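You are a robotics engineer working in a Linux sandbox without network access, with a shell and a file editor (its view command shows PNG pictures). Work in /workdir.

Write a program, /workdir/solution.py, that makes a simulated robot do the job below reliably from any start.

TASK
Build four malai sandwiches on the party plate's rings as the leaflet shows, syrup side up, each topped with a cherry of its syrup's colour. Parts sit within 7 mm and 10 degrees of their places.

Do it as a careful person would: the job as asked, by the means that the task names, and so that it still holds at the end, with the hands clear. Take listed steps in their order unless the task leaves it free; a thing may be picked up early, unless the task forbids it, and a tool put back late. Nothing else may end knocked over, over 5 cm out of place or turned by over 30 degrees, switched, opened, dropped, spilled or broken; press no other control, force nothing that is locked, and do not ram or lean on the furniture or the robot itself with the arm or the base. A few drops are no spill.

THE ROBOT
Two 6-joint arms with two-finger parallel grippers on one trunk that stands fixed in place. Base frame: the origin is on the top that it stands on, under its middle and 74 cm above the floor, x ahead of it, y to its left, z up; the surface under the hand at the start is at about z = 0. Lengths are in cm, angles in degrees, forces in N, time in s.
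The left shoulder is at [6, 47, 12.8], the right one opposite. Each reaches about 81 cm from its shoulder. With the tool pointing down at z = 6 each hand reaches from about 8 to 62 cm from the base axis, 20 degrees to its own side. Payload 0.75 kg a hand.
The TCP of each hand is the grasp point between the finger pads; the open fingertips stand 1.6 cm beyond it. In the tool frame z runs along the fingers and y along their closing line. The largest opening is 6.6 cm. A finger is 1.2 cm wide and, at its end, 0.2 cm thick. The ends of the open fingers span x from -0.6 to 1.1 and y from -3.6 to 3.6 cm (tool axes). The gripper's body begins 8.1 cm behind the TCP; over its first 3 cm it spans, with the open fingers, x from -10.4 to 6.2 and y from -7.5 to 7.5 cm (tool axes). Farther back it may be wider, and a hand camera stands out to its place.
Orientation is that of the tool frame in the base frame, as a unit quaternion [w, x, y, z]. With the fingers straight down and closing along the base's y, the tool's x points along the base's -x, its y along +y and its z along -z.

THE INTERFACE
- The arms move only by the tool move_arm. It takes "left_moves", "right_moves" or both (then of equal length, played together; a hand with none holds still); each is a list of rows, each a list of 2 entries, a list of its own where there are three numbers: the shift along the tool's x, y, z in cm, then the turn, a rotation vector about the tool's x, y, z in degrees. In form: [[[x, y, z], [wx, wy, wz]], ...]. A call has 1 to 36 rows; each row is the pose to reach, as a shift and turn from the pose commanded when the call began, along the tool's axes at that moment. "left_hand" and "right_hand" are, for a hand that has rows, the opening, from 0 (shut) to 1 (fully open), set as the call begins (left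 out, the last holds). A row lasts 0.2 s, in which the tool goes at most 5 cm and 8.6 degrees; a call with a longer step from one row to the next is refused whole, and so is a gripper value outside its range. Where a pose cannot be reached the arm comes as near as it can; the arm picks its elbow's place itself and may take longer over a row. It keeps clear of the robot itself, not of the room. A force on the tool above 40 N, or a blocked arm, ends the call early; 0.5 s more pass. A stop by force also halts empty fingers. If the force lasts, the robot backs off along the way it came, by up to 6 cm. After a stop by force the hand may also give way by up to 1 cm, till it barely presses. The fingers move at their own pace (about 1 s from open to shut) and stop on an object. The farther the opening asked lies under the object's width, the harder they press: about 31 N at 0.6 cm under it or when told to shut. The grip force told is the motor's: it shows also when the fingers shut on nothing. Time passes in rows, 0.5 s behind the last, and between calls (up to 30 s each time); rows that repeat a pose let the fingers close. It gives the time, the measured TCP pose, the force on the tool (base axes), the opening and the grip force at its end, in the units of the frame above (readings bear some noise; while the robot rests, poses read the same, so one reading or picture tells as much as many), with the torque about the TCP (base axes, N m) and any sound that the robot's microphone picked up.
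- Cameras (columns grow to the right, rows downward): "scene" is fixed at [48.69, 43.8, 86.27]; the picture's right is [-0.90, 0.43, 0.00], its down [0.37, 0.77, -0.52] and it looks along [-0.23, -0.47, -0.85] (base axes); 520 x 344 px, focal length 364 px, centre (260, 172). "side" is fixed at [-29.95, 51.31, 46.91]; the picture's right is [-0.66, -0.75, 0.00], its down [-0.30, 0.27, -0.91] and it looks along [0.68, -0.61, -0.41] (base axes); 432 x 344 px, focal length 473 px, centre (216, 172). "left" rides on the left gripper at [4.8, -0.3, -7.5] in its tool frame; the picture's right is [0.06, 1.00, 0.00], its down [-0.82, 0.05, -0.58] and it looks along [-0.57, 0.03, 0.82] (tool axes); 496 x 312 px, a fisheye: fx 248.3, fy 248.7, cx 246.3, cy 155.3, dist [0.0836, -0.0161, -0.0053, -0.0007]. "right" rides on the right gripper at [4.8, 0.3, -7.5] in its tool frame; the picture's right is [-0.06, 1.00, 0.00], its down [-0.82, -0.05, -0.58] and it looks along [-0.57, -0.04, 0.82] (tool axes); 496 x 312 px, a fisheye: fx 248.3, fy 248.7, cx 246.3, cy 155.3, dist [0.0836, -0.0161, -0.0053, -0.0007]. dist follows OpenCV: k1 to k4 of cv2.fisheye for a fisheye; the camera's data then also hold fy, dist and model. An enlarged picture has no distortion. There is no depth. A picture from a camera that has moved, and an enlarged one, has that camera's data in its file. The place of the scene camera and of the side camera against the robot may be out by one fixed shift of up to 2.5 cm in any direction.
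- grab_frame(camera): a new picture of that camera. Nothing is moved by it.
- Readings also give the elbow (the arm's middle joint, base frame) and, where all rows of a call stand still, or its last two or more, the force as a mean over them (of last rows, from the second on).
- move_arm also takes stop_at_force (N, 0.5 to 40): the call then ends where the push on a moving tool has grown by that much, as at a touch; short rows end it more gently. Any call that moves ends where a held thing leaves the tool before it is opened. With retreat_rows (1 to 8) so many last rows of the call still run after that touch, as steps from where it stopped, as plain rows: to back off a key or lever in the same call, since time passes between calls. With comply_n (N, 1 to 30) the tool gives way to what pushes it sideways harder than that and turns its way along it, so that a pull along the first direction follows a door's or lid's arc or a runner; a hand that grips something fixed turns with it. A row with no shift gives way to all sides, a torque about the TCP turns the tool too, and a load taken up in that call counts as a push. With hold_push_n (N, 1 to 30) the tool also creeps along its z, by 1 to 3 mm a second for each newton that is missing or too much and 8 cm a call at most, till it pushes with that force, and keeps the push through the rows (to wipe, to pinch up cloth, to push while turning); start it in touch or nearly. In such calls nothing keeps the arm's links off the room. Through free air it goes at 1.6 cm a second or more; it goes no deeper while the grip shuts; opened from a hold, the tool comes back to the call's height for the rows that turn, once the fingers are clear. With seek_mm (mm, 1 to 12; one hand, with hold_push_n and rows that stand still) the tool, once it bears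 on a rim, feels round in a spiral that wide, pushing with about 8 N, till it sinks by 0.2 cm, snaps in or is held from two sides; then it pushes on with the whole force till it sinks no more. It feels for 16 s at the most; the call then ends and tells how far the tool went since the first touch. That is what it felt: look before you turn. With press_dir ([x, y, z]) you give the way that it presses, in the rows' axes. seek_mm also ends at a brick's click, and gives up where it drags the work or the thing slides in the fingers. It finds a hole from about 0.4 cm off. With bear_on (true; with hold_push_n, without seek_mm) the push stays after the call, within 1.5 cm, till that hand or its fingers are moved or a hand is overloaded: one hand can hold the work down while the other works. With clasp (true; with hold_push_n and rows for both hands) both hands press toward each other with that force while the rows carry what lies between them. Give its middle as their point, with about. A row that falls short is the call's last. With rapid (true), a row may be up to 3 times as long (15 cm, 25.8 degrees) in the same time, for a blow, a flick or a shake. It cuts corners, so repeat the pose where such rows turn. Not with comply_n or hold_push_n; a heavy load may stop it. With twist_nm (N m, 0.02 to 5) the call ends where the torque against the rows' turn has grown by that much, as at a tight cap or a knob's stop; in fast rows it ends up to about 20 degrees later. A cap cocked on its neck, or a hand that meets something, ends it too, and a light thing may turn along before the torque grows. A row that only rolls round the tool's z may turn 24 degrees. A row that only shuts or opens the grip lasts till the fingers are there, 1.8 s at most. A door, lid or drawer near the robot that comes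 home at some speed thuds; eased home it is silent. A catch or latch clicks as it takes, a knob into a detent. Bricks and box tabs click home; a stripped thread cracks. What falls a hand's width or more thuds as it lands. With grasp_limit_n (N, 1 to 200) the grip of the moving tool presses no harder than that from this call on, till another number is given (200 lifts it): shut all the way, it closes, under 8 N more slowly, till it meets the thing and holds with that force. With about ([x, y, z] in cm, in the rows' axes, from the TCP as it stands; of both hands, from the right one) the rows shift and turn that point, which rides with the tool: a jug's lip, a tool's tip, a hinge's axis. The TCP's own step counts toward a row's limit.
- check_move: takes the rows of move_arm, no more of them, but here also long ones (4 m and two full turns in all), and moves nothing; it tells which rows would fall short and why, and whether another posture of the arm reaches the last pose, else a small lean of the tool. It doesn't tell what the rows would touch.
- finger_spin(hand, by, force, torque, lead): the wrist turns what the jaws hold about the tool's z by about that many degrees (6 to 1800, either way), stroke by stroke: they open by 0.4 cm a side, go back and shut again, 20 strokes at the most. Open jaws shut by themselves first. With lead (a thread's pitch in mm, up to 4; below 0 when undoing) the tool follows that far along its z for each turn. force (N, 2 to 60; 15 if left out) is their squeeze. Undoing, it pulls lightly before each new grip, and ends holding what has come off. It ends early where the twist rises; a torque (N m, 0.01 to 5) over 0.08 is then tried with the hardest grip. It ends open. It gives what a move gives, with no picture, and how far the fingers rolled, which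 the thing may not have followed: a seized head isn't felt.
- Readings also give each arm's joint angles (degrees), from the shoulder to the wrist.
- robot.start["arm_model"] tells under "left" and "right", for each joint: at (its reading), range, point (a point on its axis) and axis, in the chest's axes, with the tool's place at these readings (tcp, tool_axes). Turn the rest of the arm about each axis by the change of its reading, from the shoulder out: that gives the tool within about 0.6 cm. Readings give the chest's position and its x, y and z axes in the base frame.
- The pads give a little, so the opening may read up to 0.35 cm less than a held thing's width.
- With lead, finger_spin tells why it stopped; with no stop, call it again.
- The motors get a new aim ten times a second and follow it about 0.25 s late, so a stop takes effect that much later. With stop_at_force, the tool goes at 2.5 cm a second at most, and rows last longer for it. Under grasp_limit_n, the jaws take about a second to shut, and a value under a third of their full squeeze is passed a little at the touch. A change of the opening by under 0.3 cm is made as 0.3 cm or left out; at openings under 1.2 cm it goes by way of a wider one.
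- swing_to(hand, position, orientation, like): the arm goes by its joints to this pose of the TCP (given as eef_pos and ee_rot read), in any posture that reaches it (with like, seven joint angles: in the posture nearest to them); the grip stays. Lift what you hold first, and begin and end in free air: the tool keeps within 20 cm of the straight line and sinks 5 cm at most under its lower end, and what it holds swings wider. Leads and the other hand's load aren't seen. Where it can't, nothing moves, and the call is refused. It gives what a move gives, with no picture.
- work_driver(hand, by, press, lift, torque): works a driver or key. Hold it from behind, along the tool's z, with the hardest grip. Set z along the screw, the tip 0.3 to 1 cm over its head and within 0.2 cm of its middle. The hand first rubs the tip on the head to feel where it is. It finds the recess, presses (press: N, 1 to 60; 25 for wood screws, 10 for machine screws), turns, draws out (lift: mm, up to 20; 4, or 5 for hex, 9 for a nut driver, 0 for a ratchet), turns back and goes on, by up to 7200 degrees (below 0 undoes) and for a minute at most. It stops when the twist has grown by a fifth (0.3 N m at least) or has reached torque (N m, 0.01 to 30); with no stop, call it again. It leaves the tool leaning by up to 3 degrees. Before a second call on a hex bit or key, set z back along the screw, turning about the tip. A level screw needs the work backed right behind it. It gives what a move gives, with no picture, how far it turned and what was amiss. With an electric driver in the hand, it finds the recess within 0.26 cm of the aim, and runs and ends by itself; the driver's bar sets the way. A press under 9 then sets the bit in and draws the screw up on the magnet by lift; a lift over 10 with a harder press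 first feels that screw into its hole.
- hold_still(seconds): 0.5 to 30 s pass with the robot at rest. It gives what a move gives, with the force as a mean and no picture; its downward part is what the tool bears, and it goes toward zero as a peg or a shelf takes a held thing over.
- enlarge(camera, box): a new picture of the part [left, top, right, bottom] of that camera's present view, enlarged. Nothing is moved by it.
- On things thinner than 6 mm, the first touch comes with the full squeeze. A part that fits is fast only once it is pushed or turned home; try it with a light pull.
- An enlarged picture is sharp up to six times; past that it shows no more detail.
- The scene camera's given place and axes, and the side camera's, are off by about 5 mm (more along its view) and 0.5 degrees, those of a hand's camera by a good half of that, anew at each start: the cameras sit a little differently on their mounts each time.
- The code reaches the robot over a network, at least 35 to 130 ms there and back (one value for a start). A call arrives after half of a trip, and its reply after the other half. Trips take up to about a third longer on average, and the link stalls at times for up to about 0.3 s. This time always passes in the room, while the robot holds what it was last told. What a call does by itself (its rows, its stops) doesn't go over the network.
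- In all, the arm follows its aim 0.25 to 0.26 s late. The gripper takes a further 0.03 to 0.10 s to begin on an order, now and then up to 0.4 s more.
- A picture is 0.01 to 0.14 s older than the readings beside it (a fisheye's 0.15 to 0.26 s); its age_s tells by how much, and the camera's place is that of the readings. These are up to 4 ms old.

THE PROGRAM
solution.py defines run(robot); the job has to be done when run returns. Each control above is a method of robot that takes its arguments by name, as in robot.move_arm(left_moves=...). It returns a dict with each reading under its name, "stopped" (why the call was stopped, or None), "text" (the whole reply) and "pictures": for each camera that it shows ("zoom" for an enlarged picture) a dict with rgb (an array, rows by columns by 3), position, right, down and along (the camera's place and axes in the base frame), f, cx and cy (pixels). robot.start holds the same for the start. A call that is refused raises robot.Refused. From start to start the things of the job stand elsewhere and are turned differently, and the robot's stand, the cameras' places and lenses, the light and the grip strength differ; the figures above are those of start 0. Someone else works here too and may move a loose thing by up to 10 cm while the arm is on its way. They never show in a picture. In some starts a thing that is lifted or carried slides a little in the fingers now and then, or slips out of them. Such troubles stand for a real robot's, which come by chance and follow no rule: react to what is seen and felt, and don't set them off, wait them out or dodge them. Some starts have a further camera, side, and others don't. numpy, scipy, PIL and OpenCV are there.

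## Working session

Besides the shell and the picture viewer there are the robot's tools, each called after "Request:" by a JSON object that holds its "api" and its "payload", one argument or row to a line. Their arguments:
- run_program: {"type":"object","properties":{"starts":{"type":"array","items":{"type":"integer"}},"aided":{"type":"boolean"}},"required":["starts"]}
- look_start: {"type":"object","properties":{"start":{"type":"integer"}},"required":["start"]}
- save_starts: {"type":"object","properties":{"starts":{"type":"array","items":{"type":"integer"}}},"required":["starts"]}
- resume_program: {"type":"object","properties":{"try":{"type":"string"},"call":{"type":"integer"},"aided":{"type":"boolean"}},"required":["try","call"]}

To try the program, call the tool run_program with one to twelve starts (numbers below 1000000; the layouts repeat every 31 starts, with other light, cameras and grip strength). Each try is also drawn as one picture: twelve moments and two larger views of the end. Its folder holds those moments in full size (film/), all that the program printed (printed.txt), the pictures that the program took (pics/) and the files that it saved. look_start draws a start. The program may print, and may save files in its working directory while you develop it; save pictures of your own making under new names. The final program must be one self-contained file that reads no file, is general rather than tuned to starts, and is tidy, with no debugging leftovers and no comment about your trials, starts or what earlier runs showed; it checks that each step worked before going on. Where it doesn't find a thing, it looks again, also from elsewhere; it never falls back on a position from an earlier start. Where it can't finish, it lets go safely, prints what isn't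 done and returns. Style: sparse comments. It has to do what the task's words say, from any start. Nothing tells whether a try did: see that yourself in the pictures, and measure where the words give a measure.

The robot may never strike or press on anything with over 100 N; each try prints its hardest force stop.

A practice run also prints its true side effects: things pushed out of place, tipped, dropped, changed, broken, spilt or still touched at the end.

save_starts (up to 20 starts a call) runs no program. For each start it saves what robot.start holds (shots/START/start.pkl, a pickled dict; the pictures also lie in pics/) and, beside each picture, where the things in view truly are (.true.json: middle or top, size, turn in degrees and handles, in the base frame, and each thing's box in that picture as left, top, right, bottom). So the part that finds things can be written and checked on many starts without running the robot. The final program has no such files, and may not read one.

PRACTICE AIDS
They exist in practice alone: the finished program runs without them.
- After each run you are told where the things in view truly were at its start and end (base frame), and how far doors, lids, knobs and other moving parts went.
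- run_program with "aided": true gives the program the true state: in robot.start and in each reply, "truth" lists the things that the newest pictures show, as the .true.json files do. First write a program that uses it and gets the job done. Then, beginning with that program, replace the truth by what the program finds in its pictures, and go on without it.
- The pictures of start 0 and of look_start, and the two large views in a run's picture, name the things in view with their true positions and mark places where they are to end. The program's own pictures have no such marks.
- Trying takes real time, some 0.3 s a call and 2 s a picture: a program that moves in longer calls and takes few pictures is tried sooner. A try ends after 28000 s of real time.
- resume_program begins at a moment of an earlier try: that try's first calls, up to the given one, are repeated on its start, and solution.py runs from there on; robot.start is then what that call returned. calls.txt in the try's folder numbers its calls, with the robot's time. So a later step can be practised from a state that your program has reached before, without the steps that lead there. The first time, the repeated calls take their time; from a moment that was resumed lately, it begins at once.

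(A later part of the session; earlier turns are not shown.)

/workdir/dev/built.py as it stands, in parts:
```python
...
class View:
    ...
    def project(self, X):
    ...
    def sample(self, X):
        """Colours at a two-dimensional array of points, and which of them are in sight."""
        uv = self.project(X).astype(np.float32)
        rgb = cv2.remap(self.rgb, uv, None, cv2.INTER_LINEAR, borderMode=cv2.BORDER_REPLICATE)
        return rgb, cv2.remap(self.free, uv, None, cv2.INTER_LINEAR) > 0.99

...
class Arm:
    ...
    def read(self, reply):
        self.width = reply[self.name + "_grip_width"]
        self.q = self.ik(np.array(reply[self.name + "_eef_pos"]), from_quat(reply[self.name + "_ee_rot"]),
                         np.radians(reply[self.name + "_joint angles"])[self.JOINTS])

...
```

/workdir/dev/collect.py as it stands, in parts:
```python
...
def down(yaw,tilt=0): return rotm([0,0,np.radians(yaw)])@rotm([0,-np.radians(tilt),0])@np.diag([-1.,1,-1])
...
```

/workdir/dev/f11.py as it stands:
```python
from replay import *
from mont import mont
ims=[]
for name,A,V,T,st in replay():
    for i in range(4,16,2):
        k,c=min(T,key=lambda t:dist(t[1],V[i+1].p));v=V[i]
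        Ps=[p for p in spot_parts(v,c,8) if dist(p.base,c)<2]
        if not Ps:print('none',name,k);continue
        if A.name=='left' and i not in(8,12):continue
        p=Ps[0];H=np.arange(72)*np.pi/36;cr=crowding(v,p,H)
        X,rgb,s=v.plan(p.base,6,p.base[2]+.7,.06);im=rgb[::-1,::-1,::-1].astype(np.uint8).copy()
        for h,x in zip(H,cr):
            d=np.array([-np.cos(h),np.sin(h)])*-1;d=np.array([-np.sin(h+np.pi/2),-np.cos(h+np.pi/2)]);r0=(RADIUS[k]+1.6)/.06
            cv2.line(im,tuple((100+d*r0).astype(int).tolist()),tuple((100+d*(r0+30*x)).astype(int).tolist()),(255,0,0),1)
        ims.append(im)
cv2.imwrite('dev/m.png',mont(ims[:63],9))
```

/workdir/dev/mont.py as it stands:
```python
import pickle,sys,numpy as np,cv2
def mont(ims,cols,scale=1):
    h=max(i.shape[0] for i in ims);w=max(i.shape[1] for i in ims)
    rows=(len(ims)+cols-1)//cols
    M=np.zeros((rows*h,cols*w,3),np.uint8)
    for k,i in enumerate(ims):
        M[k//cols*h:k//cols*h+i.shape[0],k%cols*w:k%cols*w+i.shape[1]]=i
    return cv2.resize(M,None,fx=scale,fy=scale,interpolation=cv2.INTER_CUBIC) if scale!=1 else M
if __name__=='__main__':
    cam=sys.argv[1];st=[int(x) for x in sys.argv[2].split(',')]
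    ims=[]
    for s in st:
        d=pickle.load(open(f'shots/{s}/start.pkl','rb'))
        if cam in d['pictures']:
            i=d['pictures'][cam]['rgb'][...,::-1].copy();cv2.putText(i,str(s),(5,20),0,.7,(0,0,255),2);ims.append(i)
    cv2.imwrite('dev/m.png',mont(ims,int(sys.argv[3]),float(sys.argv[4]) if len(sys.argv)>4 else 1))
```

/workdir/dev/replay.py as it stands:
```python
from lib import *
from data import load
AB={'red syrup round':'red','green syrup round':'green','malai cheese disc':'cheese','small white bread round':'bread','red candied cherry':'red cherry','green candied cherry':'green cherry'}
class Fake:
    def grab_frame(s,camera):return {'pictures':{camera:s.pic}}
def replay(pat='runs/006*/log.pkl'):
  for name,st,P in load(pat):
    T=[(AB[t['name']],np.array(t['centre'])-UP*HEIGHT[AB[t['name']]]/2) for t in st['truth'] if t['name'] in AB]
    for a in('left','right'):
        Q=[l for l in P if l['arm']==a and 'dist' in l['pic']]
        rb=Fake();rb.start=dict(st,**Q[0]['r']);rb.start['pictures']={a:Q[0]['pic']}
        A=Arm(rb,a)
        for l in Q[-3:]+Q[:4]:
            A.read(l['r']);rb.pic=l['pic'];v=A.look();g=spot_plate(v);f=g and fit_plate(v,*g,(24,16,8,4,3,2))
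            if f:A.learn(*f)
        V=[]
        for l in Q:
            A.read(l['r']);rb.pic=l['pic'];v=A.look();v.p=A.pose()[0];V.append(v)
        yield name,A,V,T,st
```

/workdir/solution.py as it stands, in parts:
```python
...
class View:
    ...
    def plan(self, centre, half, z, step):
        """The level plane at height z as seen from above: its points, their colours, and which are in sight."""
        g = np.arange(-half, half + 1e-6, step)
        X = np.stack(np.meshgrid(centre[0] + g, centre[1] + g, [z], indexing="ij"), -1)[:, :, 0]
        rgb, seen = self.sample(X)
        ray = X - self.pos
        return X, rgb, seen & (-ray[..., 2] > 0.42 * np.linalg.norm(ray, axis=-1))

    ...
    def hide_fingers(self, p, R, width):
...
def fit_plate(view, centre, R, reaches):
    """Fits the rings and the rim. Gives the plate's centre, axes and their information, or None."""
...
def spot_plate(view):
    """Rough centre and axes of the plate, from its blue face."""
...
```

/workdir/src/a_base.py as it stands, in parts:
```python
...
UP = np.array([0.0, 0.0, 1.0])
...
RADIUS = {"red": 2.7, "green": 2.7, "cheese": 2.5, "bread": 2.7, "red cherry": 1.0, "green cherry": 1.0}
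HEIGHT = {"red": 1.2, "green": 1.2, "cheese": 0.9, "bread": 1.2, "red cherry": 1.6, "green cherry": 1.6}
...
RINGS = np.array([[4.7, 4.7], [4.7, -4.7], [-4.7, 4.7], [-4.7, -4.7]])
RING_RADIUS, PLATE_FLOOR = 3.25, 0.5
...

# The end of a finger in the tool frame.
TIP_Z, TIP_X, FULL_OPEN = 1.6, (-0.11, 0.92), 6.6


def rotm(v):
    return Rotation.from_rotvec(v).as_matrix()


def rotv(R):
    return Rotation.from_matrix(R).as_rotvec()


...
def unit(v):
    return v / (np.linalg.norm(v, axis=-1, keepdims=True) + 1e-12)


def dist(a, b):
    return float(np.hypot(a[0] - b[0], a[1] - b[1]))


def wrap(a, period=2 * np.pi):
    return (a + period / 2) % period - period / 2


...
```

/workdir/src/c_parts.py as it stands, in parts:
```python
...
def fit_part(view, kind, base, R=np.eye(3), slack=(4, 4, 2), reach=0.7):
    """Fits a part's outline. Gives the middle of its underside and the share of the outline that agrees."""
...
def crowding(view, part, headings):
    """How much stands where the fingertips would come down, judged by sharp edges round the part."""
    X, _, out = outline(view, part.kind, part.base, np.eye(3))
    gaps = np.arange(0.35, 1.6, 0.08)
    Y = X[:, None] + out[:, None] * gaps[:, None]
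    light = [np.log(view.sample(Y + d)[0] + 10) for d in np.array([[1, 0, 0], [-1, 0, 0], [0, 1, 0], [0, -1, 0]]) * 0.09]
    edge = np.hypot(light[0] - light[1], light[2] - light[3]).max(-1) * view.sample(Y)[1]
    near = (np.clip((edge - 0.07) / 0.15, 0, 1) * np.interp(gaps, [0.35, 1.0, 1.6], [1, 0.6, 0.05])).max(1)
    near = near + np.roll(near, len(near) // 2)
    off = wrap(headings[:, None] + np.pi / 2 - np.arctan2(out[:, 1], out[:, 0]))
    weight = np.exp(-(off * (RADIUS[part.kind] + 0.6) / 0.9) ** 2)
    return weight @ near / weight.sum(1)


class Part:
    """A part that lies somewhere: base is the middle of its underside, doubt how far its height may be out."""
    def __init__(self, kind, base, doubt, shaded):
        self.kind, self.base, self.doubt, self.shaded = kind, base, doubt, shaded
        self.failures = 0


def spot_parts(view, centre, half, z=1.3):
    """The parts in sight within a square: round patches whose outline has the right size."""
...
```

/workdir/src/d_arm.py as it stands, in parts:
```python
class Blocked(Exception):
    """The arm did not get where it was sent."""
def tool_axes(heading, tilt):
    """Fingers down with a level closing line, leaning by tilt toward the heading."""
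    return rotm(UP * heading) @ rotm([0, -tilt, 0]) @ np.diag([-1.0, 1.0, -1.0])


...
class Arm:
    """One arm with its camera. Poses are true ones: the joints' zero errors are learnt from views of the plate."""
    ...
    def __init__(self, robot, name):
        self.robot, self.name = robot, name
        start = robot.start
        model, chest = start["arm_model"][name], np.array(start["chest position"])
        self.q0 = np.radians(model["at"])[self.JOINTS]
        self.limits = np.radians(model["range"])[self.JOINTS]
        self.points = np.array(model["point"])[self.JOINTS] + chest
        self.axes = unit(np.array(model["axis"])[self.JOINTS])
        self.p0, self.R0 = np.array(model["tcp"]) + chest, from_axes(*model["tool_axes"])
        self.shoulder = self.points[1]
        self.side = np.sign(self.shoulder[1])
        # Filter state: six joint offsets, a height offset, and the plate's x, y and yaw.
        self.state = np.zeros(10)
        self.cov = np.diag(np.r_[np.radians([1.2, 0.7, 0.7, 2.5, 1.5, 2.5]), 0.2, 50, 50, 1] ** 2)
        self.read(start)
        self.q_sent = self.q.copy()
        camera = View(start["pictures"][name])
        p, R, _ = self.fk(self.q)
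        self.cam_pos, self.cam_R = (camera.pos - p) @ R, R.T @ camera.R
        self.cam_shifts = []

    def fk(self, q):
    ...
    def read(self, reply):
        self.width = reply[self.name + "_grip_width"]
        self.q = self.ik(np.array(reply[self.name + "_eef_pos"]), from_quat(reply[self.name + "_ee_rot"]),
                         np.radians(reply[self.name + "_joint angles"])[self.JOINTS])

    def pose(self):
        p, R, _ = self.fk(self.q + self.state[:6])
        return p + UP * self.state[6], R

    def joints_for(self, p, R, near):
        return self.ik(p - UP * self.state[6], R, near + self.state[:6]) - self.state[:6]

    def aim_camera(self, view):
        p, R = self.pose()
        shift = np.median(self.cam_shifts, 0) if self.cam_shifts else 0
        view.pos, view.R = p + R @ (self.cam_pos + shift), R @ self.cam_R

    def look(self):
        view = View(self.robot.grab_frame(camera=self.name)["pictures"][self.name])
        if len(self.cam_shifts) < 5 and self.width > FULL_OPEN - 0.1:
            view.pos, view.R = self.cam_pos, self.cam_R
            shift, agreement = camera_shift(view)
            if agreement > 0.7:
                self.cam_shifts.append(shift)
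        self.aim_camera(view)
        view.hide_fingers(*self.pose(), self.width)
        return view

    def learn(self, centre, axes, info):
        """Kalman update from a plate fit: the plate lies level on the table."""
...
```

View /workdir/dev/m.png

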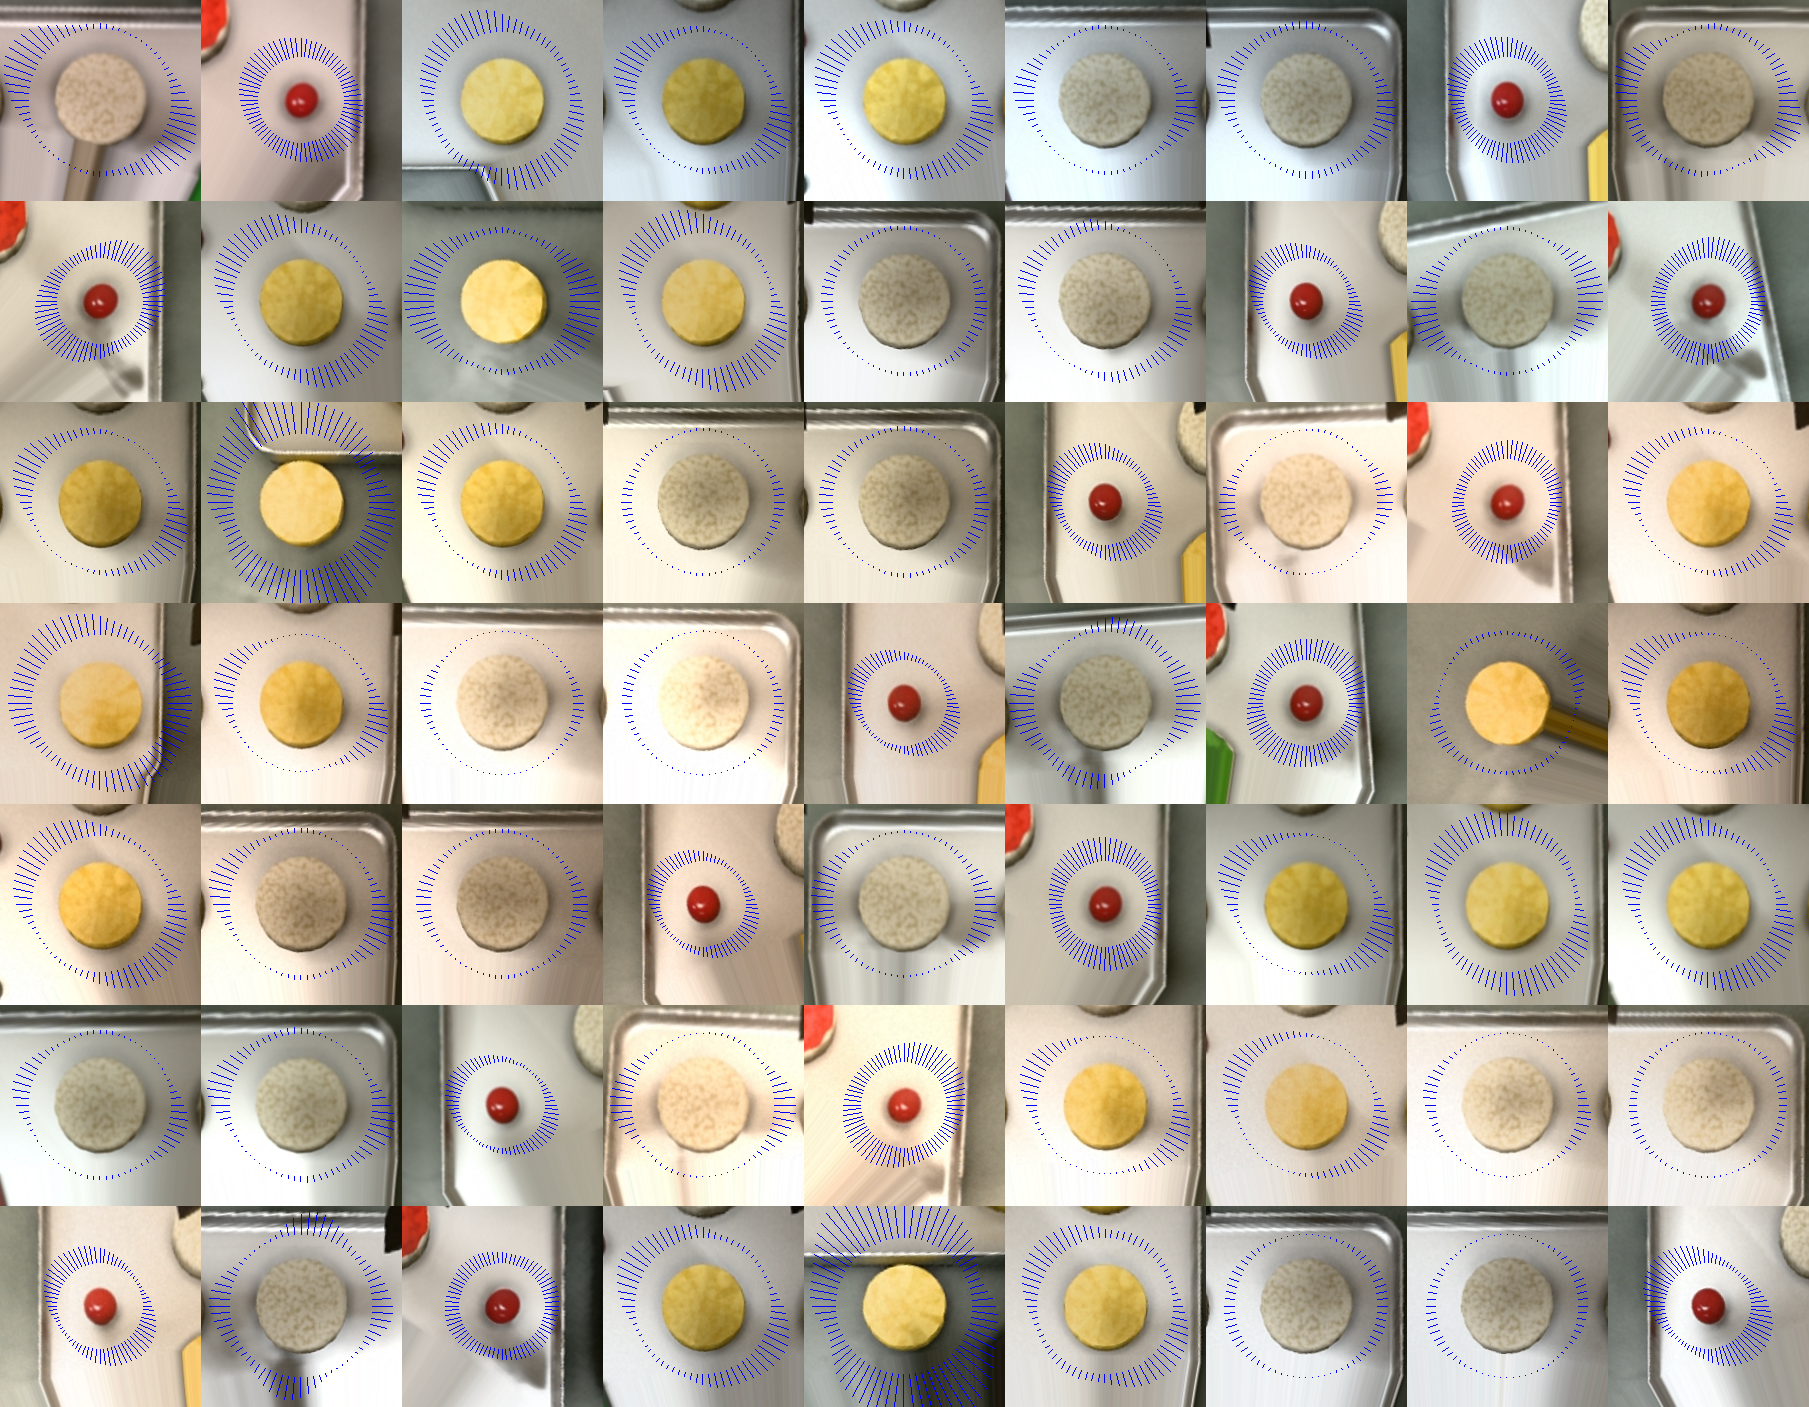

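```bash
cd /workdir; python - <<'E'
s=open('src/c_parts.py').read()
a=s.index('    light = [np.log(view.sample(Y + d)');b=s.index('    near = near + np.roll')
s=s[:a]+'''    rgb, seen = view.sample(Y)
    image = cv2.GaussianBlur(view.rgb, (0, 0), 0.8) - cv2.GaussianBlur(view.rgb, (0, 0), 2.0)
    detail = np.abs(cv2.remap(image, view.project(Y).astype(np.float32), None, cv2.INTER_LINEAR)).max(-1)
    edge = seen * detail / (rgb.max(-1) + 40)
    near = (np.clip((edge - 0.018) / 0.03, 0, 1) * np.interp(gaps, [0.4, 1.0, 1.6], [1, 0.6, 0.05])).max(1)
'''+s[b:]
s=s.replace('gaps = np.arange(0.35, 1.6, 0.08)','gaps = np.arange(0.42, 1.6, 0.06)')
open('src/c_parts.py','w').write(s)
E
python dev/f11.py
```

```text
none 006_start58 cheese
```

View /workdir/dev/m.png

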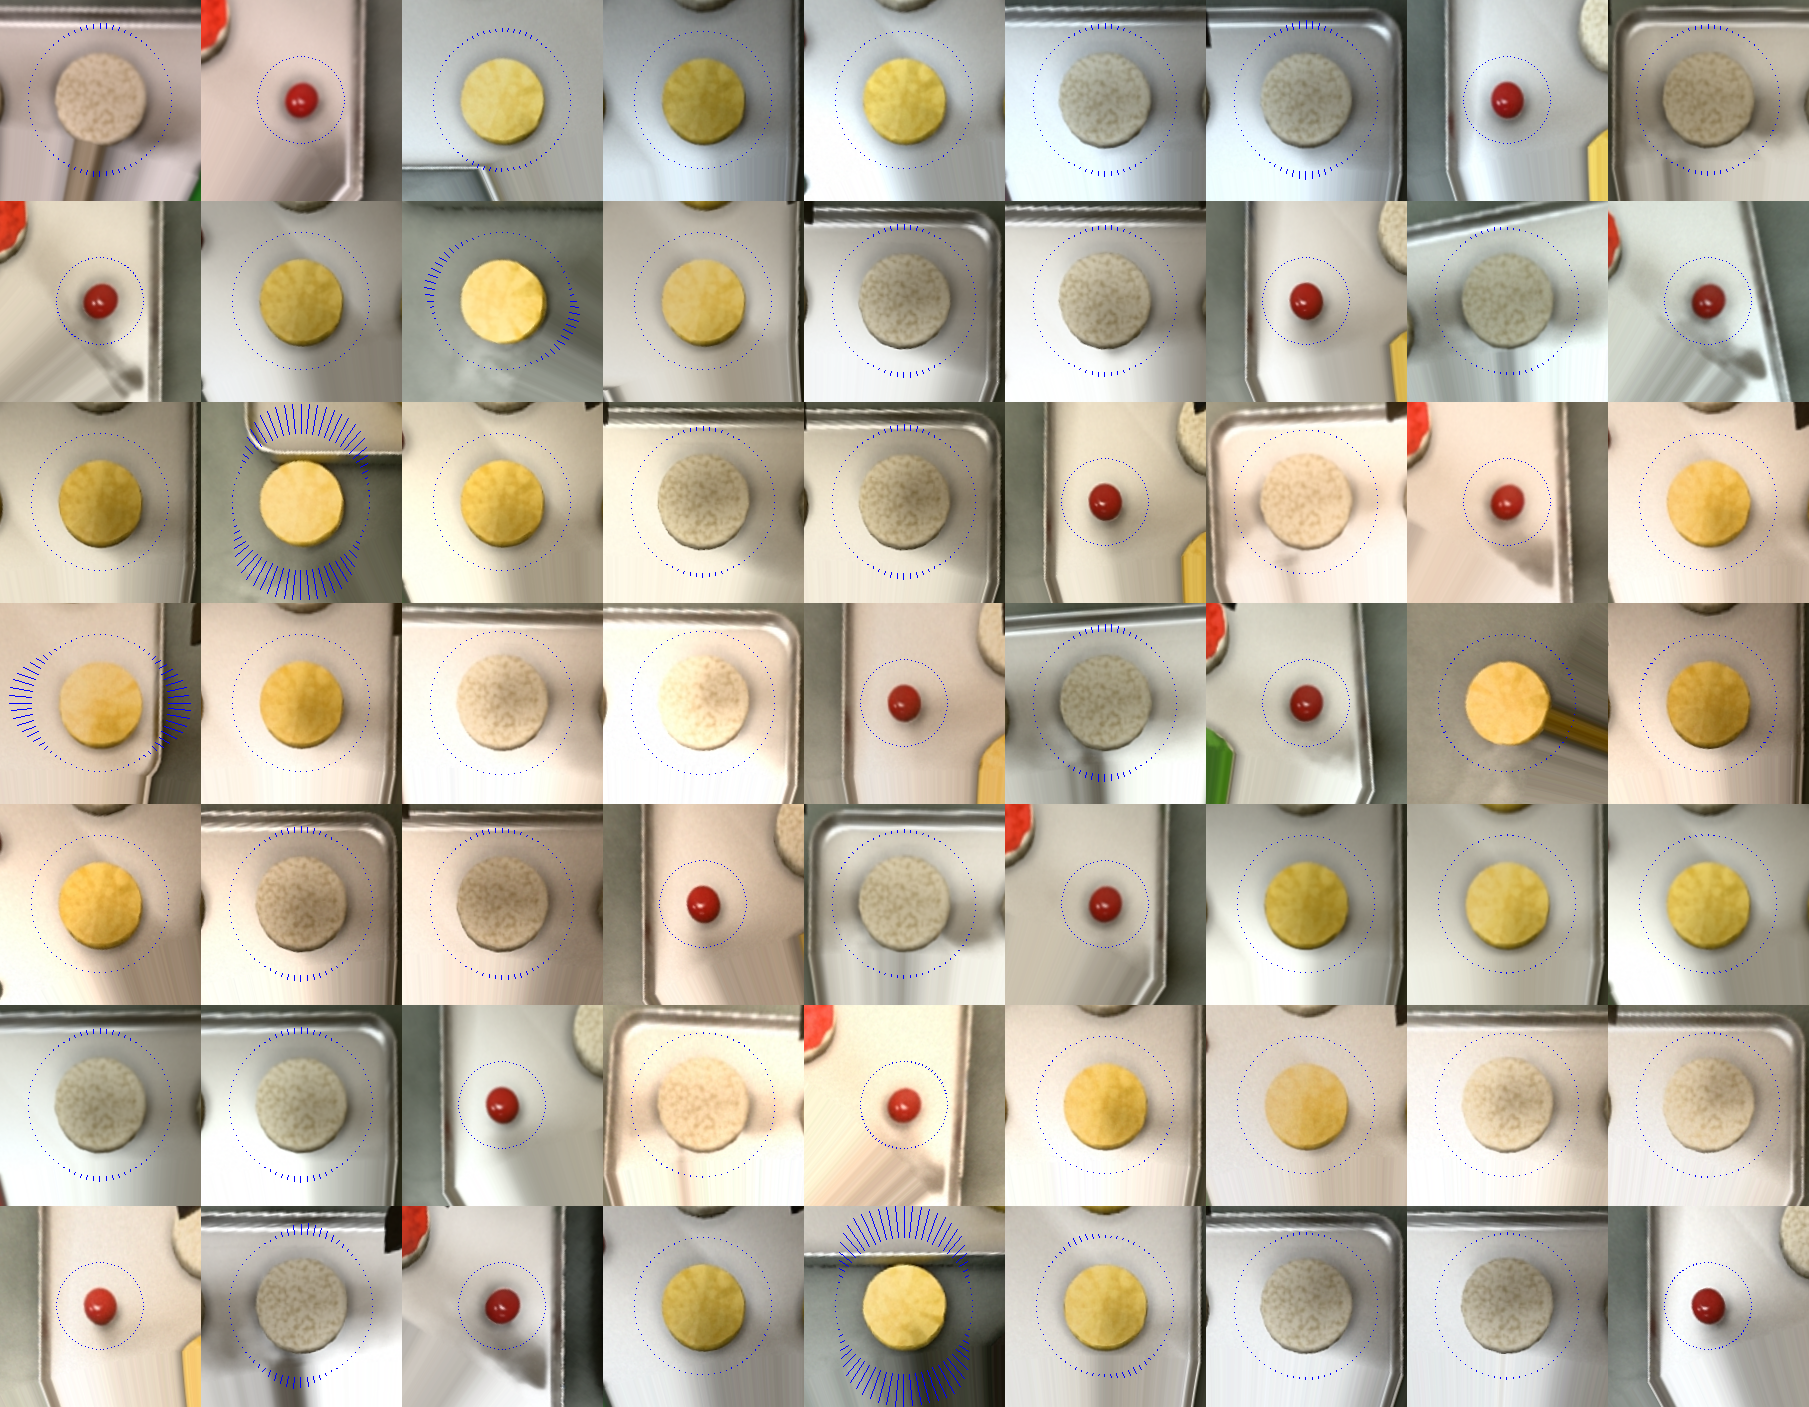

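```bash
cd /workdir; python - <<'E'
s=open('src/d_arm.py').read()
s=s.replace('''        self.read(start)
        self.q_sent = self.q.copy()
''','''        self.read(start)
        self.q_sent, self.opening = self.q.copy(), self.width
        self.trim = np.zeros((2, 6))
''')
s=s.replace('''        self.width = reply[self.name + "_grip_width"]
''','''        self.width = reply[self.name + "_grip_width"]
        self.reply = reply  #D
''')
s=s.rstrip('\n')+'''

    def bearing(self, p):
        return np.arctan2(p[1] - self.shoulder[1], p[0] - self.shoulder[0])

    def strain(self, p, heading, tilt):
        """How awkward poses are: stretched out, elbow swung past the base, or wrist twisted."""
        hand, upper, fore = (np.linalg.norm(a - b) for a, b in ((self.p0, self.points[4]), self.points[1:3], self.points[[2, 4]]))
        tool = np.array([np.sin(tilt) * np.cos(heading), np.sin(tilt) * np.sin(heading), -np.cos(tilt) + 0 * heading])
        x, y, z = (p[i] - self.shoulder[i] - hand * tool[i] for i in range(3))
        r, d = np.hypot(x, y), np.sqrt(x * x + y * y + z * z)
        bend = np.degrees(np.arccos(np.clip((d * d - upper ** 2 - fore ** 2) / (2 * upper * fore), -1, 1)))
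        lift = np.arctan2(z, r) + np.arccos(np.clip((d * d + upper ** 2 - fore ** 2) / (2 * upper * d), -1, 1))
        back = upper * np.cos(lift + 0.2) * y / r * self.side
        slope = lift - np.radians(bend)
        pitch = np.degrees(np.arccos(np.cos(slope) * (x * tool[0] + y * tool[1]) / r + np.sin(slope) * tool[2]))
        twist = np.degrees(np.abs(wrap(heading - np.arctan2(y, x))))
        cost = (twist / 70) ** 2 + sum(np.maximum(e, 0) ** 2 for e in ((38 - bend) / 10, (back - 8) / 2, (32 - pitch) / 8, (pitch - 108) / 6))
        return np.where((bend < 20) | (back > 13.5) | (pitch > 120) | (twist > 115), np.inf, cost)

    def dead_band(self, q):
        """How far each joint's command must lead it to move it down or up, against friction and weight."""
        r = dist(self.fk(q)[0], self.shoulder)
        band = np.radians([[-0.2, -0.35 - 0.043 * r, -0.9, -0.12, -0.3, -0.3], [0.2, 0.95 - 0.024 * r, 0.15, 0.12, 0.3, 0.3]])
        return np.sort(band + self.trim, axis=0)

    def row_to(self, q):
        (p0, R0, _), (p, R, _) = self.fk(self.q_sent), self.fk(q)
        return [((p - p0) @ R0).tolist(), np.degrees(rotv(R0.T @ R)).tolist()]

    def path(self, p, heading, tilt, pace):
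        """Joint angles along an eased straight line that keeps its distance from the arm's own base."""
        p0, R0 = self.pose()
        heading0 = self.bearing(p0) + wrap(np.arctan2(-R0[0, 1], R0[1, 1]) - self.bearing(p0))
        heading = self.bearing(p) + wrap(heading - self.bearing(p))
        tilt0 = np.arcsin(-R0[2, 0])
        rest = rotv(tool_axes(heading0, tilt0).T @ R0)
        turn = np.degrees(np.hypot(heading - heading0, tilt - tilt0))
        n = int(np.clip(np.ceil(max(np.linalg.norm(p - p0) / pace, turn / 3.5)), 3, 34))
        q, path = self.q, []
        for u in (1 - np.cos(np.linspace(0, np.pi, n + 1)[1:])) / 2:
            at = p0 + (p - p0) * u
            least = min(28, (1 - u) * dist(p0, self.shoulder) + u * dist(p, self.shoulder))
            at[:2] += unit((at - self.shoulder)[:2]) * max(0, least - dist(at, self.shoulder))
            R = tool_axes(heading0 + (heading - heading0) * u, tilt0 + (tilt - tilt0) * u) @ rotm(rest * (1 - u))
            q = self.joints_for(at, R, q)
            path.append(q)
        return path

    def can_reach(self, points, heading, tilt):
        path = self.path(points[0], heading, tilt, 5)[-1:]
        for p in points[1:]:
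            path.append(self.joints_for(p, tool_axes(heading, tilt), path[-1]))
        reply = self.robot.check_move(**{self.name + "_moves": [self.row_to(q) for q in path]})
        return not any("fall short" in key for key in reply)

    def send(self, rows, opening):
        order = {self.name + "_moves": rows, "grasp_limit_n": GRIP_FORCE}
        if opening is not None:
            order[self.name + "_hand"] = min(1.0, opening / FULL_OPEN)
            self.opening = opening
        reply = self.robot.move_arm(**order)
        self.read(reply)
        if reply["stopped"] or any("short" in key for key in reply):
            self.q_sent = self.q.copy()
            log("   !!", reply["text"][:420])  #D
            raise Blocked(reply["stopped"] or "out of reach")

    def go(self, p, heading, tilt, opening=None, pace=1.6, touch=False):
        """Moves to a pose and gives what is left of the way. With touch, something may stop the hand short."""
        for _ in range(3):
            start, last, lead, rows = self.q, self.q, self.q_sent - self.q, []
            for q in self.path(p, heading, tilt, pace):
                lead, last = np.clip(lead + 30 * (q - last), *self.dead_band(q)), q
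                rows.append(self.row_to(q + lead))
            longest = np.linalg.norm(np.diff([[[0] * 3] * 2] + rows, axis=0), axis=-1).max(0)
            if longest[0] > 4.9 or longest[1] > 8.4:
                self.follow(rows[:len(rows) // 2 + 1], opening)
                continue
            self.q_sent = last + lead
            self.send(rows + rows[-1:], opening)
            left = p - self.pose()[0]
            if np.linalg.norm(left) > 0.25: log("   go", self.name, p, "left", left, "touch" * touch)  #D
            if touch:
                return left
            if np.linalg.norm(left) < 0.6:
                moved = np.abs(last - start) > 0.01
                self.trim[(last > start).astype(int), np.arange(6)] += 0.5 * moved * np.clip(last - self.q, -0.005, 0.005)
                return left
            self.q_sent += self.q - last
        raise Blocked("the hand does not arrive")

    def grip(self, opening):
        for _ in range(4):
            before = self.width
            self.send([[[0, 0, 0], [0, 0, 0]]] * 2, opening)
            if abs(self.width - opening) < 0.25 or abs(self.width - before) < 0.06:
                break


'''
s=s.replace('''            longest = np.linalg.norm(np.diff([[[0] * 3] * 2] + rows, axis=0), axis=-1).max(0)
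            if longest[0] > 4.9 or longest[1] > 8.4:
                self.follow(rows[:len(rows) // 2 + 1], opening)
                continue
            self.q_sent = last + lead
            self.send(rows + rows[-1:], opening)
''','''            self.follow(aims + aims[-1:], opening)
''').replace('''            start, last, lead, rows = self.q, self.q, self.q_sent - self.q, []''','''            start, last, lead, aims = self.q, self.q, self.q_sent - self.q, []''').replace('''                rows.append(self.row_to(q + lead))''','''                aims.append(q + lead)''')
s=s.replace('''    def send(self, rows, opening):
        order = {self.name + "_moves": rows, "grasp_limit_n": GRIP_FORCE}
        if opening is not None:
            order[self.name + "_hand"] = min(1.0, opening / FULL_OPEN)
            self.opening = opening
        reply = self.robot.move_arm(**order)
        self.read(reply)
        if reply["stopped"] or any("short" in key for key in reply):
            self.q_sent = self.q.copy()
            log("   !!", reply["text"][:420])  #D
            raise Blocked(reply["stopped"] or "out of reach")
''','''    def follow(self, aims, opening):
        """Commands these joint angles in turn, in steps and calls as short as the robot wants them."""
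        steps, last = [], self.q_sent
        for q in aims:
            (p0, R0, _), (p, R, _) = self.fk(last), self.fk(q)
            steps += list(np.linspace(last, q, 2 + int(max(np.linalg.norm(p - p0) / 4.5, np.linalg.norm(rotv(R0.T @ R)) / 0.135)))[1:])
            last = q
        for i in range(0, len(steps), 36):
            order = {self.name + "_moves": [self.row_to(q) for q in steps[i:i + 36]], "grasp_limit_n": GRIP_FORCE}
            if opening is not None:
                order[self.name + "_hand"] = min(1.0, opening / FULL_OPEN)
            reply = self.robot.move_arm(**order)
            self.read(reply)
            self.q_sent = steps[i:i + 36][-1]
            if reply["stopped"] or any("short" in key for key in reply):
                self.q_sent = self.q
                log("   !!", reply["text"][:420])  #D
                raise Blocked(reply["stopped"] or "out of reach")
''').replace('self.send([[[0, 0, 0], [0, 0, 0]]] * 2, opening)','self.follow([self.q_sent] * 2, opening)').replace('self.q_sent += self.q - last','self.q_sent = self.q_sent + self.q - last').replace('self.q_sent, self.opening = self.q.copy(), self.width','self.q_sent = self.q')
s=s.replace('''    def can_reach(self, points, heading, tilt):
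        path = self.path(points[0], heading, tilt, 5)[-1:]
        for p in points[1:]:
            path.append(self.joints_for(p, tool_axes(heading, tilt), path[-1]))
''','''    def can_reach(self, points, heading, tilt):
        path = self.path(points[0], heading, tilt, 5)[-1:]
        for p in points[1:]:
            path.append(self.joints_for(p, tool_axes(heading, tilt), path[-1]))
''')
s=s.replace('''        view.hide_fingers(*self.pose(), self.width)
''','''        view.hide_fingers(*self.pose(), self.width)
        keep(self, view)  #D
''')
open('src/d_arm.py','w').write(s)
s=open('src/a_base.py').read()
s=s.replace('''# The end of a finger in the tool frame.
TIP_Z, TIP_X, FULL_OPEN = 1.6, (-0.11, 0.92), 6.6
''','''# The leaflet's steps, for the rings far left, far right, near left and near right.
LAYERS = [["red", "green", "green", "red"], ["cheese"] * 4, ["bread"] * 4,
          ["red cherry", "green cherry", "green cherry", "red cherry"]]
LEVELS = PLATE_FLOOR + np.cumsum([0] + [HEIGHT[layer[0]] for layer in LAYERS])

# The end of a finger in the tool frame.
TIP_Z, TIP_X, FULL_OPEN = 1.6, (-0.11, 0.92), 6.6
GRIP_FORCE = 3.0
''')
open('src/a_base.py','w').write(s)
E
cat > src/e_job.py <<'E'
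TILTS = np.radians([-20, -12, -5, 3, 10, 15, 20, 25])
TURNS = np.radians(np.arange(-100, 101, 5))


def grasp_point(base, heading, tilt):
    """Where the TCP holds a part, with the fingertips just above what the part lies on."""
    R = tool_axes(heading, tilt)
    lowest = min((R @ [x, 0, TIP_Z])[2] for x in TIP_X)
    pad = R @ [0.3, 0, TIP_Z - 0.4]
    return base + [-pad[0], -pad[1], 0.15 - lowest]


def watch_point(base, heading, tilt):
    return grasp_point(base, heading, tilt) - 6.5 * tool_axes(heading, tilt)[:, 2]


def opening_for(kind):
    return 2 * RADIUS[kind] + (1.3 if "cherry" in kind else 0.9)


class Job:
    def __init__(self, robot):
        self.robot = robot
        self.arms = [Arm(robot, "left"), Arm(robot, "right")]
        self.busy = None
        self.plate = None
        self.plate_view = None
        self.stacks = [0] * 4
        self.loose = []
        self.fence = np.inf

    # Seeing

    def place_of(self, ring, layer):
        centre, R = self.plate
        return centre + R @ [*RINGS[ring], LEVELS[layer]]

    def track_plate(self, arm, view):
        fit = self.plate and fit_plate(view, self.plate[0], self.plate[1], (12, 6, 3, 2))
        if not fit and (rough := spot_plate(view)):
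            fit = fit_plate(view, *rough, (30, 20, 12, 6, 3, 2))
        if not fit:
            return
        centre, R, info = fit
        yaw = rotv(self.plate[1])[2] if self.plate else 0
        R = R @ rotm(UP * np.round((yaw - rotv(R)[2]) / (np.pi / 2)) * np.pi / 2)
        pos, axes = view.pos, view.R
        arm.learn(centre, R, info)
        arm.aim_camera(view)
        turn = view.R @ axes.T
        if self.plate is None or dist(pos, centre) < 18 or dist(self.plate[0], centre) > 2.5:
            self.plate, self.plate_view = (view.pos + turn @ (centre - pos), turn @ R), view

    def is_stacked(self, part):
        """Whether a sighting is one of the parts already in place."""
        for ring, n in enumerate(self.stacks if self.plate else []):
            for layer in range(n):
                reach = 1.5 + min(part.doubt, 1.5) + (2 if "cherry" in part.kind and layer == 0 and n < 3 else 0)
                if part.kind.split()[0] == LAYERS[layer][ring].split()[0] and dist(part.base, self.place_of(ring, layer)) < reach:
                    return True
        return False

    def note(self, seen):
        """Enters a sighting in the list of loose parts and gives the entry."""
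        if self.is_stacked(seen) or seen.base[0] > self.fence:
            return None
        pale = {"cheese", "bread"}
        for part in self.loose:
            if (part.kind == seen.kind or {part.kind, seen.kind} == pale) and dist(part.base, seen.base) < 2.4:
                if seen.shaded or (seen.kind == "cheese" and not part.shaded):
                    part.kind, part.shaded = seen.kind, seen.shaded
                if seen.doubt < max(1.3 * part.doubt, 0.6):
                    part.base, part.doubt = seen.base, seen.doubt
                return part
        self.loose.append(seen)
        return seen

    def see(self, arm, parts=True, height=1.3):
        """Takes a picture, follows the plate and gives the view with the loose parts in it."""
        view = arm.look()
        self.track_plate(arm, view)
        if not parts:
            return view, []
        p = arm.pose()[0]
        seen = spot_parts(view, p, min(32, 8 + 1.2 * p[2]), height)
        return view, [part for part in map(self.note, seen) if part]

    # Moving

    def take_turn(self, arm):
        """Clears the other arm out of the way."""
        if self.busy not in (None, arm):
            self.park(self.busy)
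        self.busy = arm

    def park(self, arm):
        self.travel(arm, np.array([26, 34 * arm.side, 14.0]), -0.3 * arm.side, 0, FULL_OPEN)
        self.busy = None

    def rise(self, arm, z, opening=None):
        p, R = arm.pose()
        if p[2] < z - 0.4:
            arm.go(np.r_[p[:2], z], np.arctan2(-R[0, 1], R[1, 1]), np.arcsin(-R[2, 0]), opening, pace=0.8)

    def travel(self, arm, p, heading, tilt, opening=None):
        self.rise(arm, 8)
        arm.go(p, heading, tilt, opening)

    def carry_height(self, start, end):
        """A height for a part's underside that clears the rims and the stacks along the way."""
        top = 2.0
        for ring, n in enumerate(self.stacks):
            if min(dist(p, self.place_of(ring, 0)) for p in np.linspace(start, end, 20)) < 8:
                top = max(top, LEVELS[n])
        return max(top, start[2], end[2]) + 1.5

    # Planning

    def costs(self, arm, base, above):
        """The cost of every tilt (rows) and heading (columns) for a grasp at this place and the way up from it."""
        heading, tilt = np.meshgrid(arm.bearing(base) + TURNS, TILTS)
        cost = np.maximum(arm.strain(base + UP * 1.9, heading, tilt), arm.strain(base + UP * (1.9 + above), heading, tilt))
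        nose = 10.4 * np.cos(tilt) - 8.1 * np.sin(tilt)
        front = base[0] + np.maximum(nose * np.cos(heading) + 3.5 * np.abs(np.sin(heading)), 7.5 * np.abs(np.sin(heading)))
        return cost + (np.maximum(front - self.fence - 2, 0) / 1.5) ** 2 + 0.3 * ((tilt - 0.2) / 0.25) ** 2

    def options(self, arm, part, target, extra=0):
        """(cost, heading at the part, heading at the target, tilt), cheapest first. One tilt keeps the part level."""
        take, put = self.costs(arm, part.base, 6) + extra, self.costs(arm, target, 3.5)
        total = take + put.min(1)[:, None] + dist(part.base, target) / 40 + 3 * part.failures
        order = np.unravel_index(np.argsort(total, axis=None)[:np.isfinite(total).sum()], total.shape)
        return [(total[i, j], arm.bearing(part.base) + TURNS[j], arm.bearing(target) + TURNS[put[i].argmin()], TILTS[i])
                for i, j in zip(*order)]

    def cheapest(self, parts, target):
        plans = [(found[0][0], arm, part) for arm in self.arms for part in parts if (found := self.options(arm, part, target))]
        return min(plans, key=lambda plan: plan[0], default=(np.inf, None, None))

    def next_move(self, layer):
        """(arm, part, ring, whether it stays there) for the hardest open ring, or None if no part is known for one."""
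        rings = [ring for ring in range(4) if self.stacks[ring] == layer]
        moves = []
        for ring in rings:
            kind, target = LAYERS[layer][ring], self.place_of(ring, layer)
            parts = [part for part in self.loose if part.kind == kind and part.failures < 4]
            cost, arm, part = self.cheapest(parts, target)
            move = (arm, part, ring, True)
            if cost > 6:
                # Out of one arm's reach: set it down on another open ring and take it anew from there.
                for stop in rings:
                    halt = self.place_of(stop, layer)
                    first = self.cheapest([part for part in parts if dist(part.base, halt) > 3], halt)
                    both = first[0] + self.cheapest([Part(kind, halt, 0, True)], target)[0] + 3
                    if stop != ring and both < cost and not self.obstacle(halt):
                        cost, move = both, (first[1], first[2], stop, False)
            if np.isfinite(cost):
                in_the_way = self.obstacle(target)
                on_plate = dist(move[1].base, self.plate[0]) < 13
                if in_the_way in (None, move[1]):
                    moves.append((cost + 100 * on_plate, move))
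        return max(moves, key=lambda m: m[0])[1] if moves else None

    def obstacle(self, target):
        return next((part for part in self.loose if dist(part.base, target) < RADIUS[part.kind] + 3.4), None)

    def first_allowed(self, arm, part, options):
        """The first option that doesn't bring the hand against the robot itself."""
        for option in options[:60]:
            _, heading, _, tilt = option
            if dist(part.base, arm.shoulder) > 26:
                return option
            nearer = 0.7 * unit((arm.shoulder - part.base) * [1, 1, 0])
            if arm.can_reach([f(part.base + nearer, heading, tilt) for f in (watch_point, grasp_point)], heading, tilt):
                return option
        raise Blocked("no grasp is in reach")

    # Picking and placing

    def find_again(self, arm, part):
        """Looks at a part from near. Gives the view and the part, or its like nearest by, or None."""
        kind = part.kind
        view, seen = self.see(arm, height=part.base[2] + 0.9)
        if part not in seen:
            base, agreement = fit_part(view, part.kind, part.base, reach=1.0)
            if agreement > 0.6 and np.linalg.norm(base - part.base) < 1.5:
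                part.base = base
                return view, part
            self.loose.remove(part)
        return view, min((p for p in seen if p.kind == kind), key=lambda p: dist(p.base, part.base), default=None)

    def pick(self, arm, part, target):
        """Takes a part up. Gives it, where its base is in the tool frame, and the heading and tilt to put it down."""
        _, heading, _, tilt = self.first_allowed(arm, part, self.options(arm, part, target))
        self.travel(arm, watch_point(part.base, heading, tilt), heading, tilt, FULL_OPEN)
        expected = part.base
        view, part = self.find_again(arm, part)
        log("  hover", arm.name, np.degrees([heading, tilt]), part and (part.kind, part.base))  #D
        if part is None or dist(part.base, expected) > 2.5:
            return None
        headings = arm.bearing(part.base) + TURNS
        extra = 12 * crowding(view, part, headings)
        for failed in part.tried:
            extra = extra + 4 * np.exp(-(wrap(headings - failed, np.pi) / 0.25) ** 2)
        _, heading, put_heading, tilt = self.first_allowed(arm, part, self.options(arm, part, target, extra))
        part.failures += 1
        part.tried.append(heading)
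        opening = opening_for(part.kind)
        above = UP * (HEIGHT[part.kind] + 1.2)
        for _ in range(4):
            aim = part.base
            arm.go(grasp_point(aim, heading, tilt) + above, heading, tilt, opening, pace=1.0)
            view, _ = self.see(arm, parts=False)
            base, agreement = fit_part(view, part.kind, aim)
            log("  low", np.degrees([heading, tilt]), "crowd %.2f" % (extra[np.abs(headings - heading).argmin()] / 12), base, base - aim, "%.2f" % agreement)  #D
            if agreement < 0.55:
                self.rise(arm, aim[2] + 8)
                self.find_again(arm, part)
                return None
            part.base = base
            if dist(grasp_point(base, heading, tilt), arm.pose()[0]) < 0.35:
                break
        left = arm.go(grasp_point(base, heading, tilt), heading, tilt, pace=0.6, touch=True)
        if left[2] < -0.35:
            return None
        arm.grip(0)
        p, R = arm.pose()
        log("  grip", left, arm.width, arm.reply[arm.name + "_grip_force"])  #D
        if not -0.8 < arm.width - 2 * RADIUS[part.kind] < 0.4:
            arm.grip(opening)
            return None
        return part, ((base - p) @ R) * [1, 0, 1], put_heading, tilt

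    def put(self, arm, part, hold, heading, tilt, ring, layer):
        """Carries the held part to a ring and lets it go there. False if it left the fingers on the way."""
        R = tool_axes(heading, tilt)
        height = self.carry_height(part.base, self.place_of(ring, layer))
        self.rise(arm, height - (R @ hold)[2])
        for step in range(4):
            target = self.place_of(ring, layer)
            arm.go(np.r_[target[:2], height] - R @ hold, heading, tilt)
            view, _ = self.see(arm, parts=False)
            p, axes = arm.pose()
            if arm.width < 2 * RADIUS[part.kind] - 0.9:
                return False
            base, agreement = fit_part(view, part.kind, p + axes @ hold, slack=(0.5, 0.5, 0.1), reach=0.6)
            log("  carry", np.degrees([heading]), "slid", (base - p) @ axes - hold, "%.2f" % agreement, "plate", self.plate_view is view, self.place_of(ring, layer) - target)  #D
            if agreement > 0.45:
                hold = (base - p) @ axes
            if self.plate_view is view and dist(self.place_of(ring, layer), p + axes @ hold) < 0.5:
                break
            height = max(height - 1, target[2] + 1.8) if self.plate_view is view else height + 1.5
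        left = arm.go(self.place_of(ring, layer) - R @ hold - UP * 0.05, heading, tilt, pace=0.5, touch=True)
        log("  down", left, arm.width)  #D
        arm.grip(opening_for(part.kind))
        return True

    def check(self, view, kind, ring, layer):
        """The part that lies at a place, as measured, or None."""
        target = self.place_of(ring, layer)
        base, agreement = fit_part(view, kind, target, self.plate[1], slack=(2, 2, 0.03))
        log("  check", kind, ring, base - target, "%.2f" % agreement, self.plate_view is view)  #D
        return base if agreement > 0.5 and abs(base[2] - target[2]) < 0.4 else None

    def transfer(self, arm, part, ring, layer, stays):
        self.take_turn(arm)
        held = self.pick(arm, part, self.place_of(ring, layer))
        if held is None:
            return
        part, hold, heading, tilt = held
        self.loose.remove(part)
        if not self.put(arm, part, hold, heading, tilt, ring, layer):
            raise Blocked("the part left the fingers")
        arm.go(watch_point(self.place_of(ring, layer), heading, tilt), heading, tilt, pace=0.9)
        view, _ = self.see(arm, parts=False)
        base = self.check(view, part.kind, ring, layer)
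        if base is None:
            self.see(arm, height=LEVELS[layer] + 0.9)
        elif stays and dist(base, self.place_of(ring, layer)) < (0.35 if part.failures < 3 else 0.6):
            self.stacks[ring] += 1
        else:
            part.base, part.doubt, part.tried = base, 0.2, []
            self.loose.append(part)

    def recover(self, arm):
        """After a stop or a slip: opens the fingers, goes up and looks what lies below."""
        arm.grip(FULL_OPEN)
        self.rise(arm, 11)
        for height in (1.3, 3.5):
            self.see(arm, height=height)

    # The whole job

    def survey(self, arm):
        self.take_turn(arm)
        for x, y, z, heading, tilt in ((34, 38, 20, 0, 0), (24, 38, 20, 0, -5), (18, 32, 18, -90, -15), (24, 22, 22, 0, -5), (34, 22, 20, 0, 0)):
            self.travel(arm, np.array([x, y * arm.side, z], float), np.radians(heading * arm.side), np.radians(tilt), FULL_OPEN)
            self.see(arm)

    def calibrate(self, arm):
        self.take_turn(arm)
        centre = self.plate[0] * [1, 1, 0]
        toward = unit((centre - arm.shoulder) * [1, 1, 0])
        for back, z, turn, tilt in ((9, 12, 0.6, 0.25), (10, 14, 0, 0), (8, 10, -0.5, 0.25)):
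            self.travel(arm, centre - toward * back + UP * z, arm.bearing(centre) + turn * arm.side, tilt)
            self.see(arm)
        log("calibrated", arm.name, np.degrees(arm.state[:6]), arm.state[6:], arm.cam_shifts[-1], len(arm.cam_shifts))  #D

    def run(self):
        for arm in self.arms:
            self.see(arm, parts=False)
            self.park(arm)
        for arm in self.arms[::-1]:
            self.survey(arm)
            self.calibrate(arm)
        self.fence = max([part.base[0] + 5 for part in self.loose if "cherry" not in part.kind] + [self.plate[0][0] + 14])
        self.loose = [part for part in self.loose if part.base[0] < self.fence]
        log("parts", [(p.kind, *p.base.round(1).tolist()) for p in self.loose], "plate", self.plate[0])  #D
        for layer in range(len(LAYERS)):
            for _ in range(24):
                if min(self.stacks) > layer:
                    break
                move = self.next_move(layer)
                if move is None:
                    log("no move")  #D
                    for arm in self.arms:
                        self.survey(arm)
                    continue
                arm, part, ring, stays = move
                log("MOVE", arm.name, part.kind, part.base, "to", ring, stays)  #D
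                try:
                    self.transfer(arm, part, ring, layer, stays)
                except Blocked as e:
                    log("blocked", e)  #D
                    self.recover(arm)
        self.park(self.busy)


def run(robot):
    Job(robot).run()
E
sed -i 's/        self.failures = 0$/        self.failures, self.tried = 0, []/' src/c_parts.py
cat > src/z_dev.txt <<'E'


import pickle, traceback
np.set_printoptions(precision=2, suppress=True, linewidth=200)
LOG, KEPT = [], []
def log(*a):
    LOG.append('[%d] ' % len(KEPT) + ' '.join(str(x) for x in a))
def keep(arm, view):
    KEPT.append((arm.name, arm.width, arm.pose(), view))
_run = run
def run(robot):
    try:
        _run(robot)
    except Exception:
        log(traceback.format_exc()); print(traceback.format_exc()[-600:])
    open('log.txt', 'w').write('\n'.join(LOG) + '\n')
    pickle.dump([dict(arm=n, width=w, pose=p, pos=v.pos, R=v.R, f=v.f, c=v.c, k=v.k, jpg=cv2.imencode('.png', v.rgb.astype(np.uint8))[1]) for n, w, p, v in KEPT], open('views.pkl', 'wb'))
    print('views', len(KEPT), 'moves', sum('MOVE' in l for l in LOG), 'blocked', sum('blocked' in l for l in LOG))
E
cat > dev/build.sh <<'E'
#!/bin/bash
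cd /workdir
if [ "$1" = final ]; then cat src/*.py | grep -v '#D$' > solution.py; else cat src/*.py src/z_dev.txt $1 > solution.py; fi
python -c "import ast;ast.parse(open('solution.py').read())" && wc -l solution.py
E
chmod +x dev/build.sh; dev/build.sh; df -h /workdir | tail -1; du -sh runs
```

```text
926 solution.py
/dev/vda        252G  1.9G   80G   3% /
437M	runs
```

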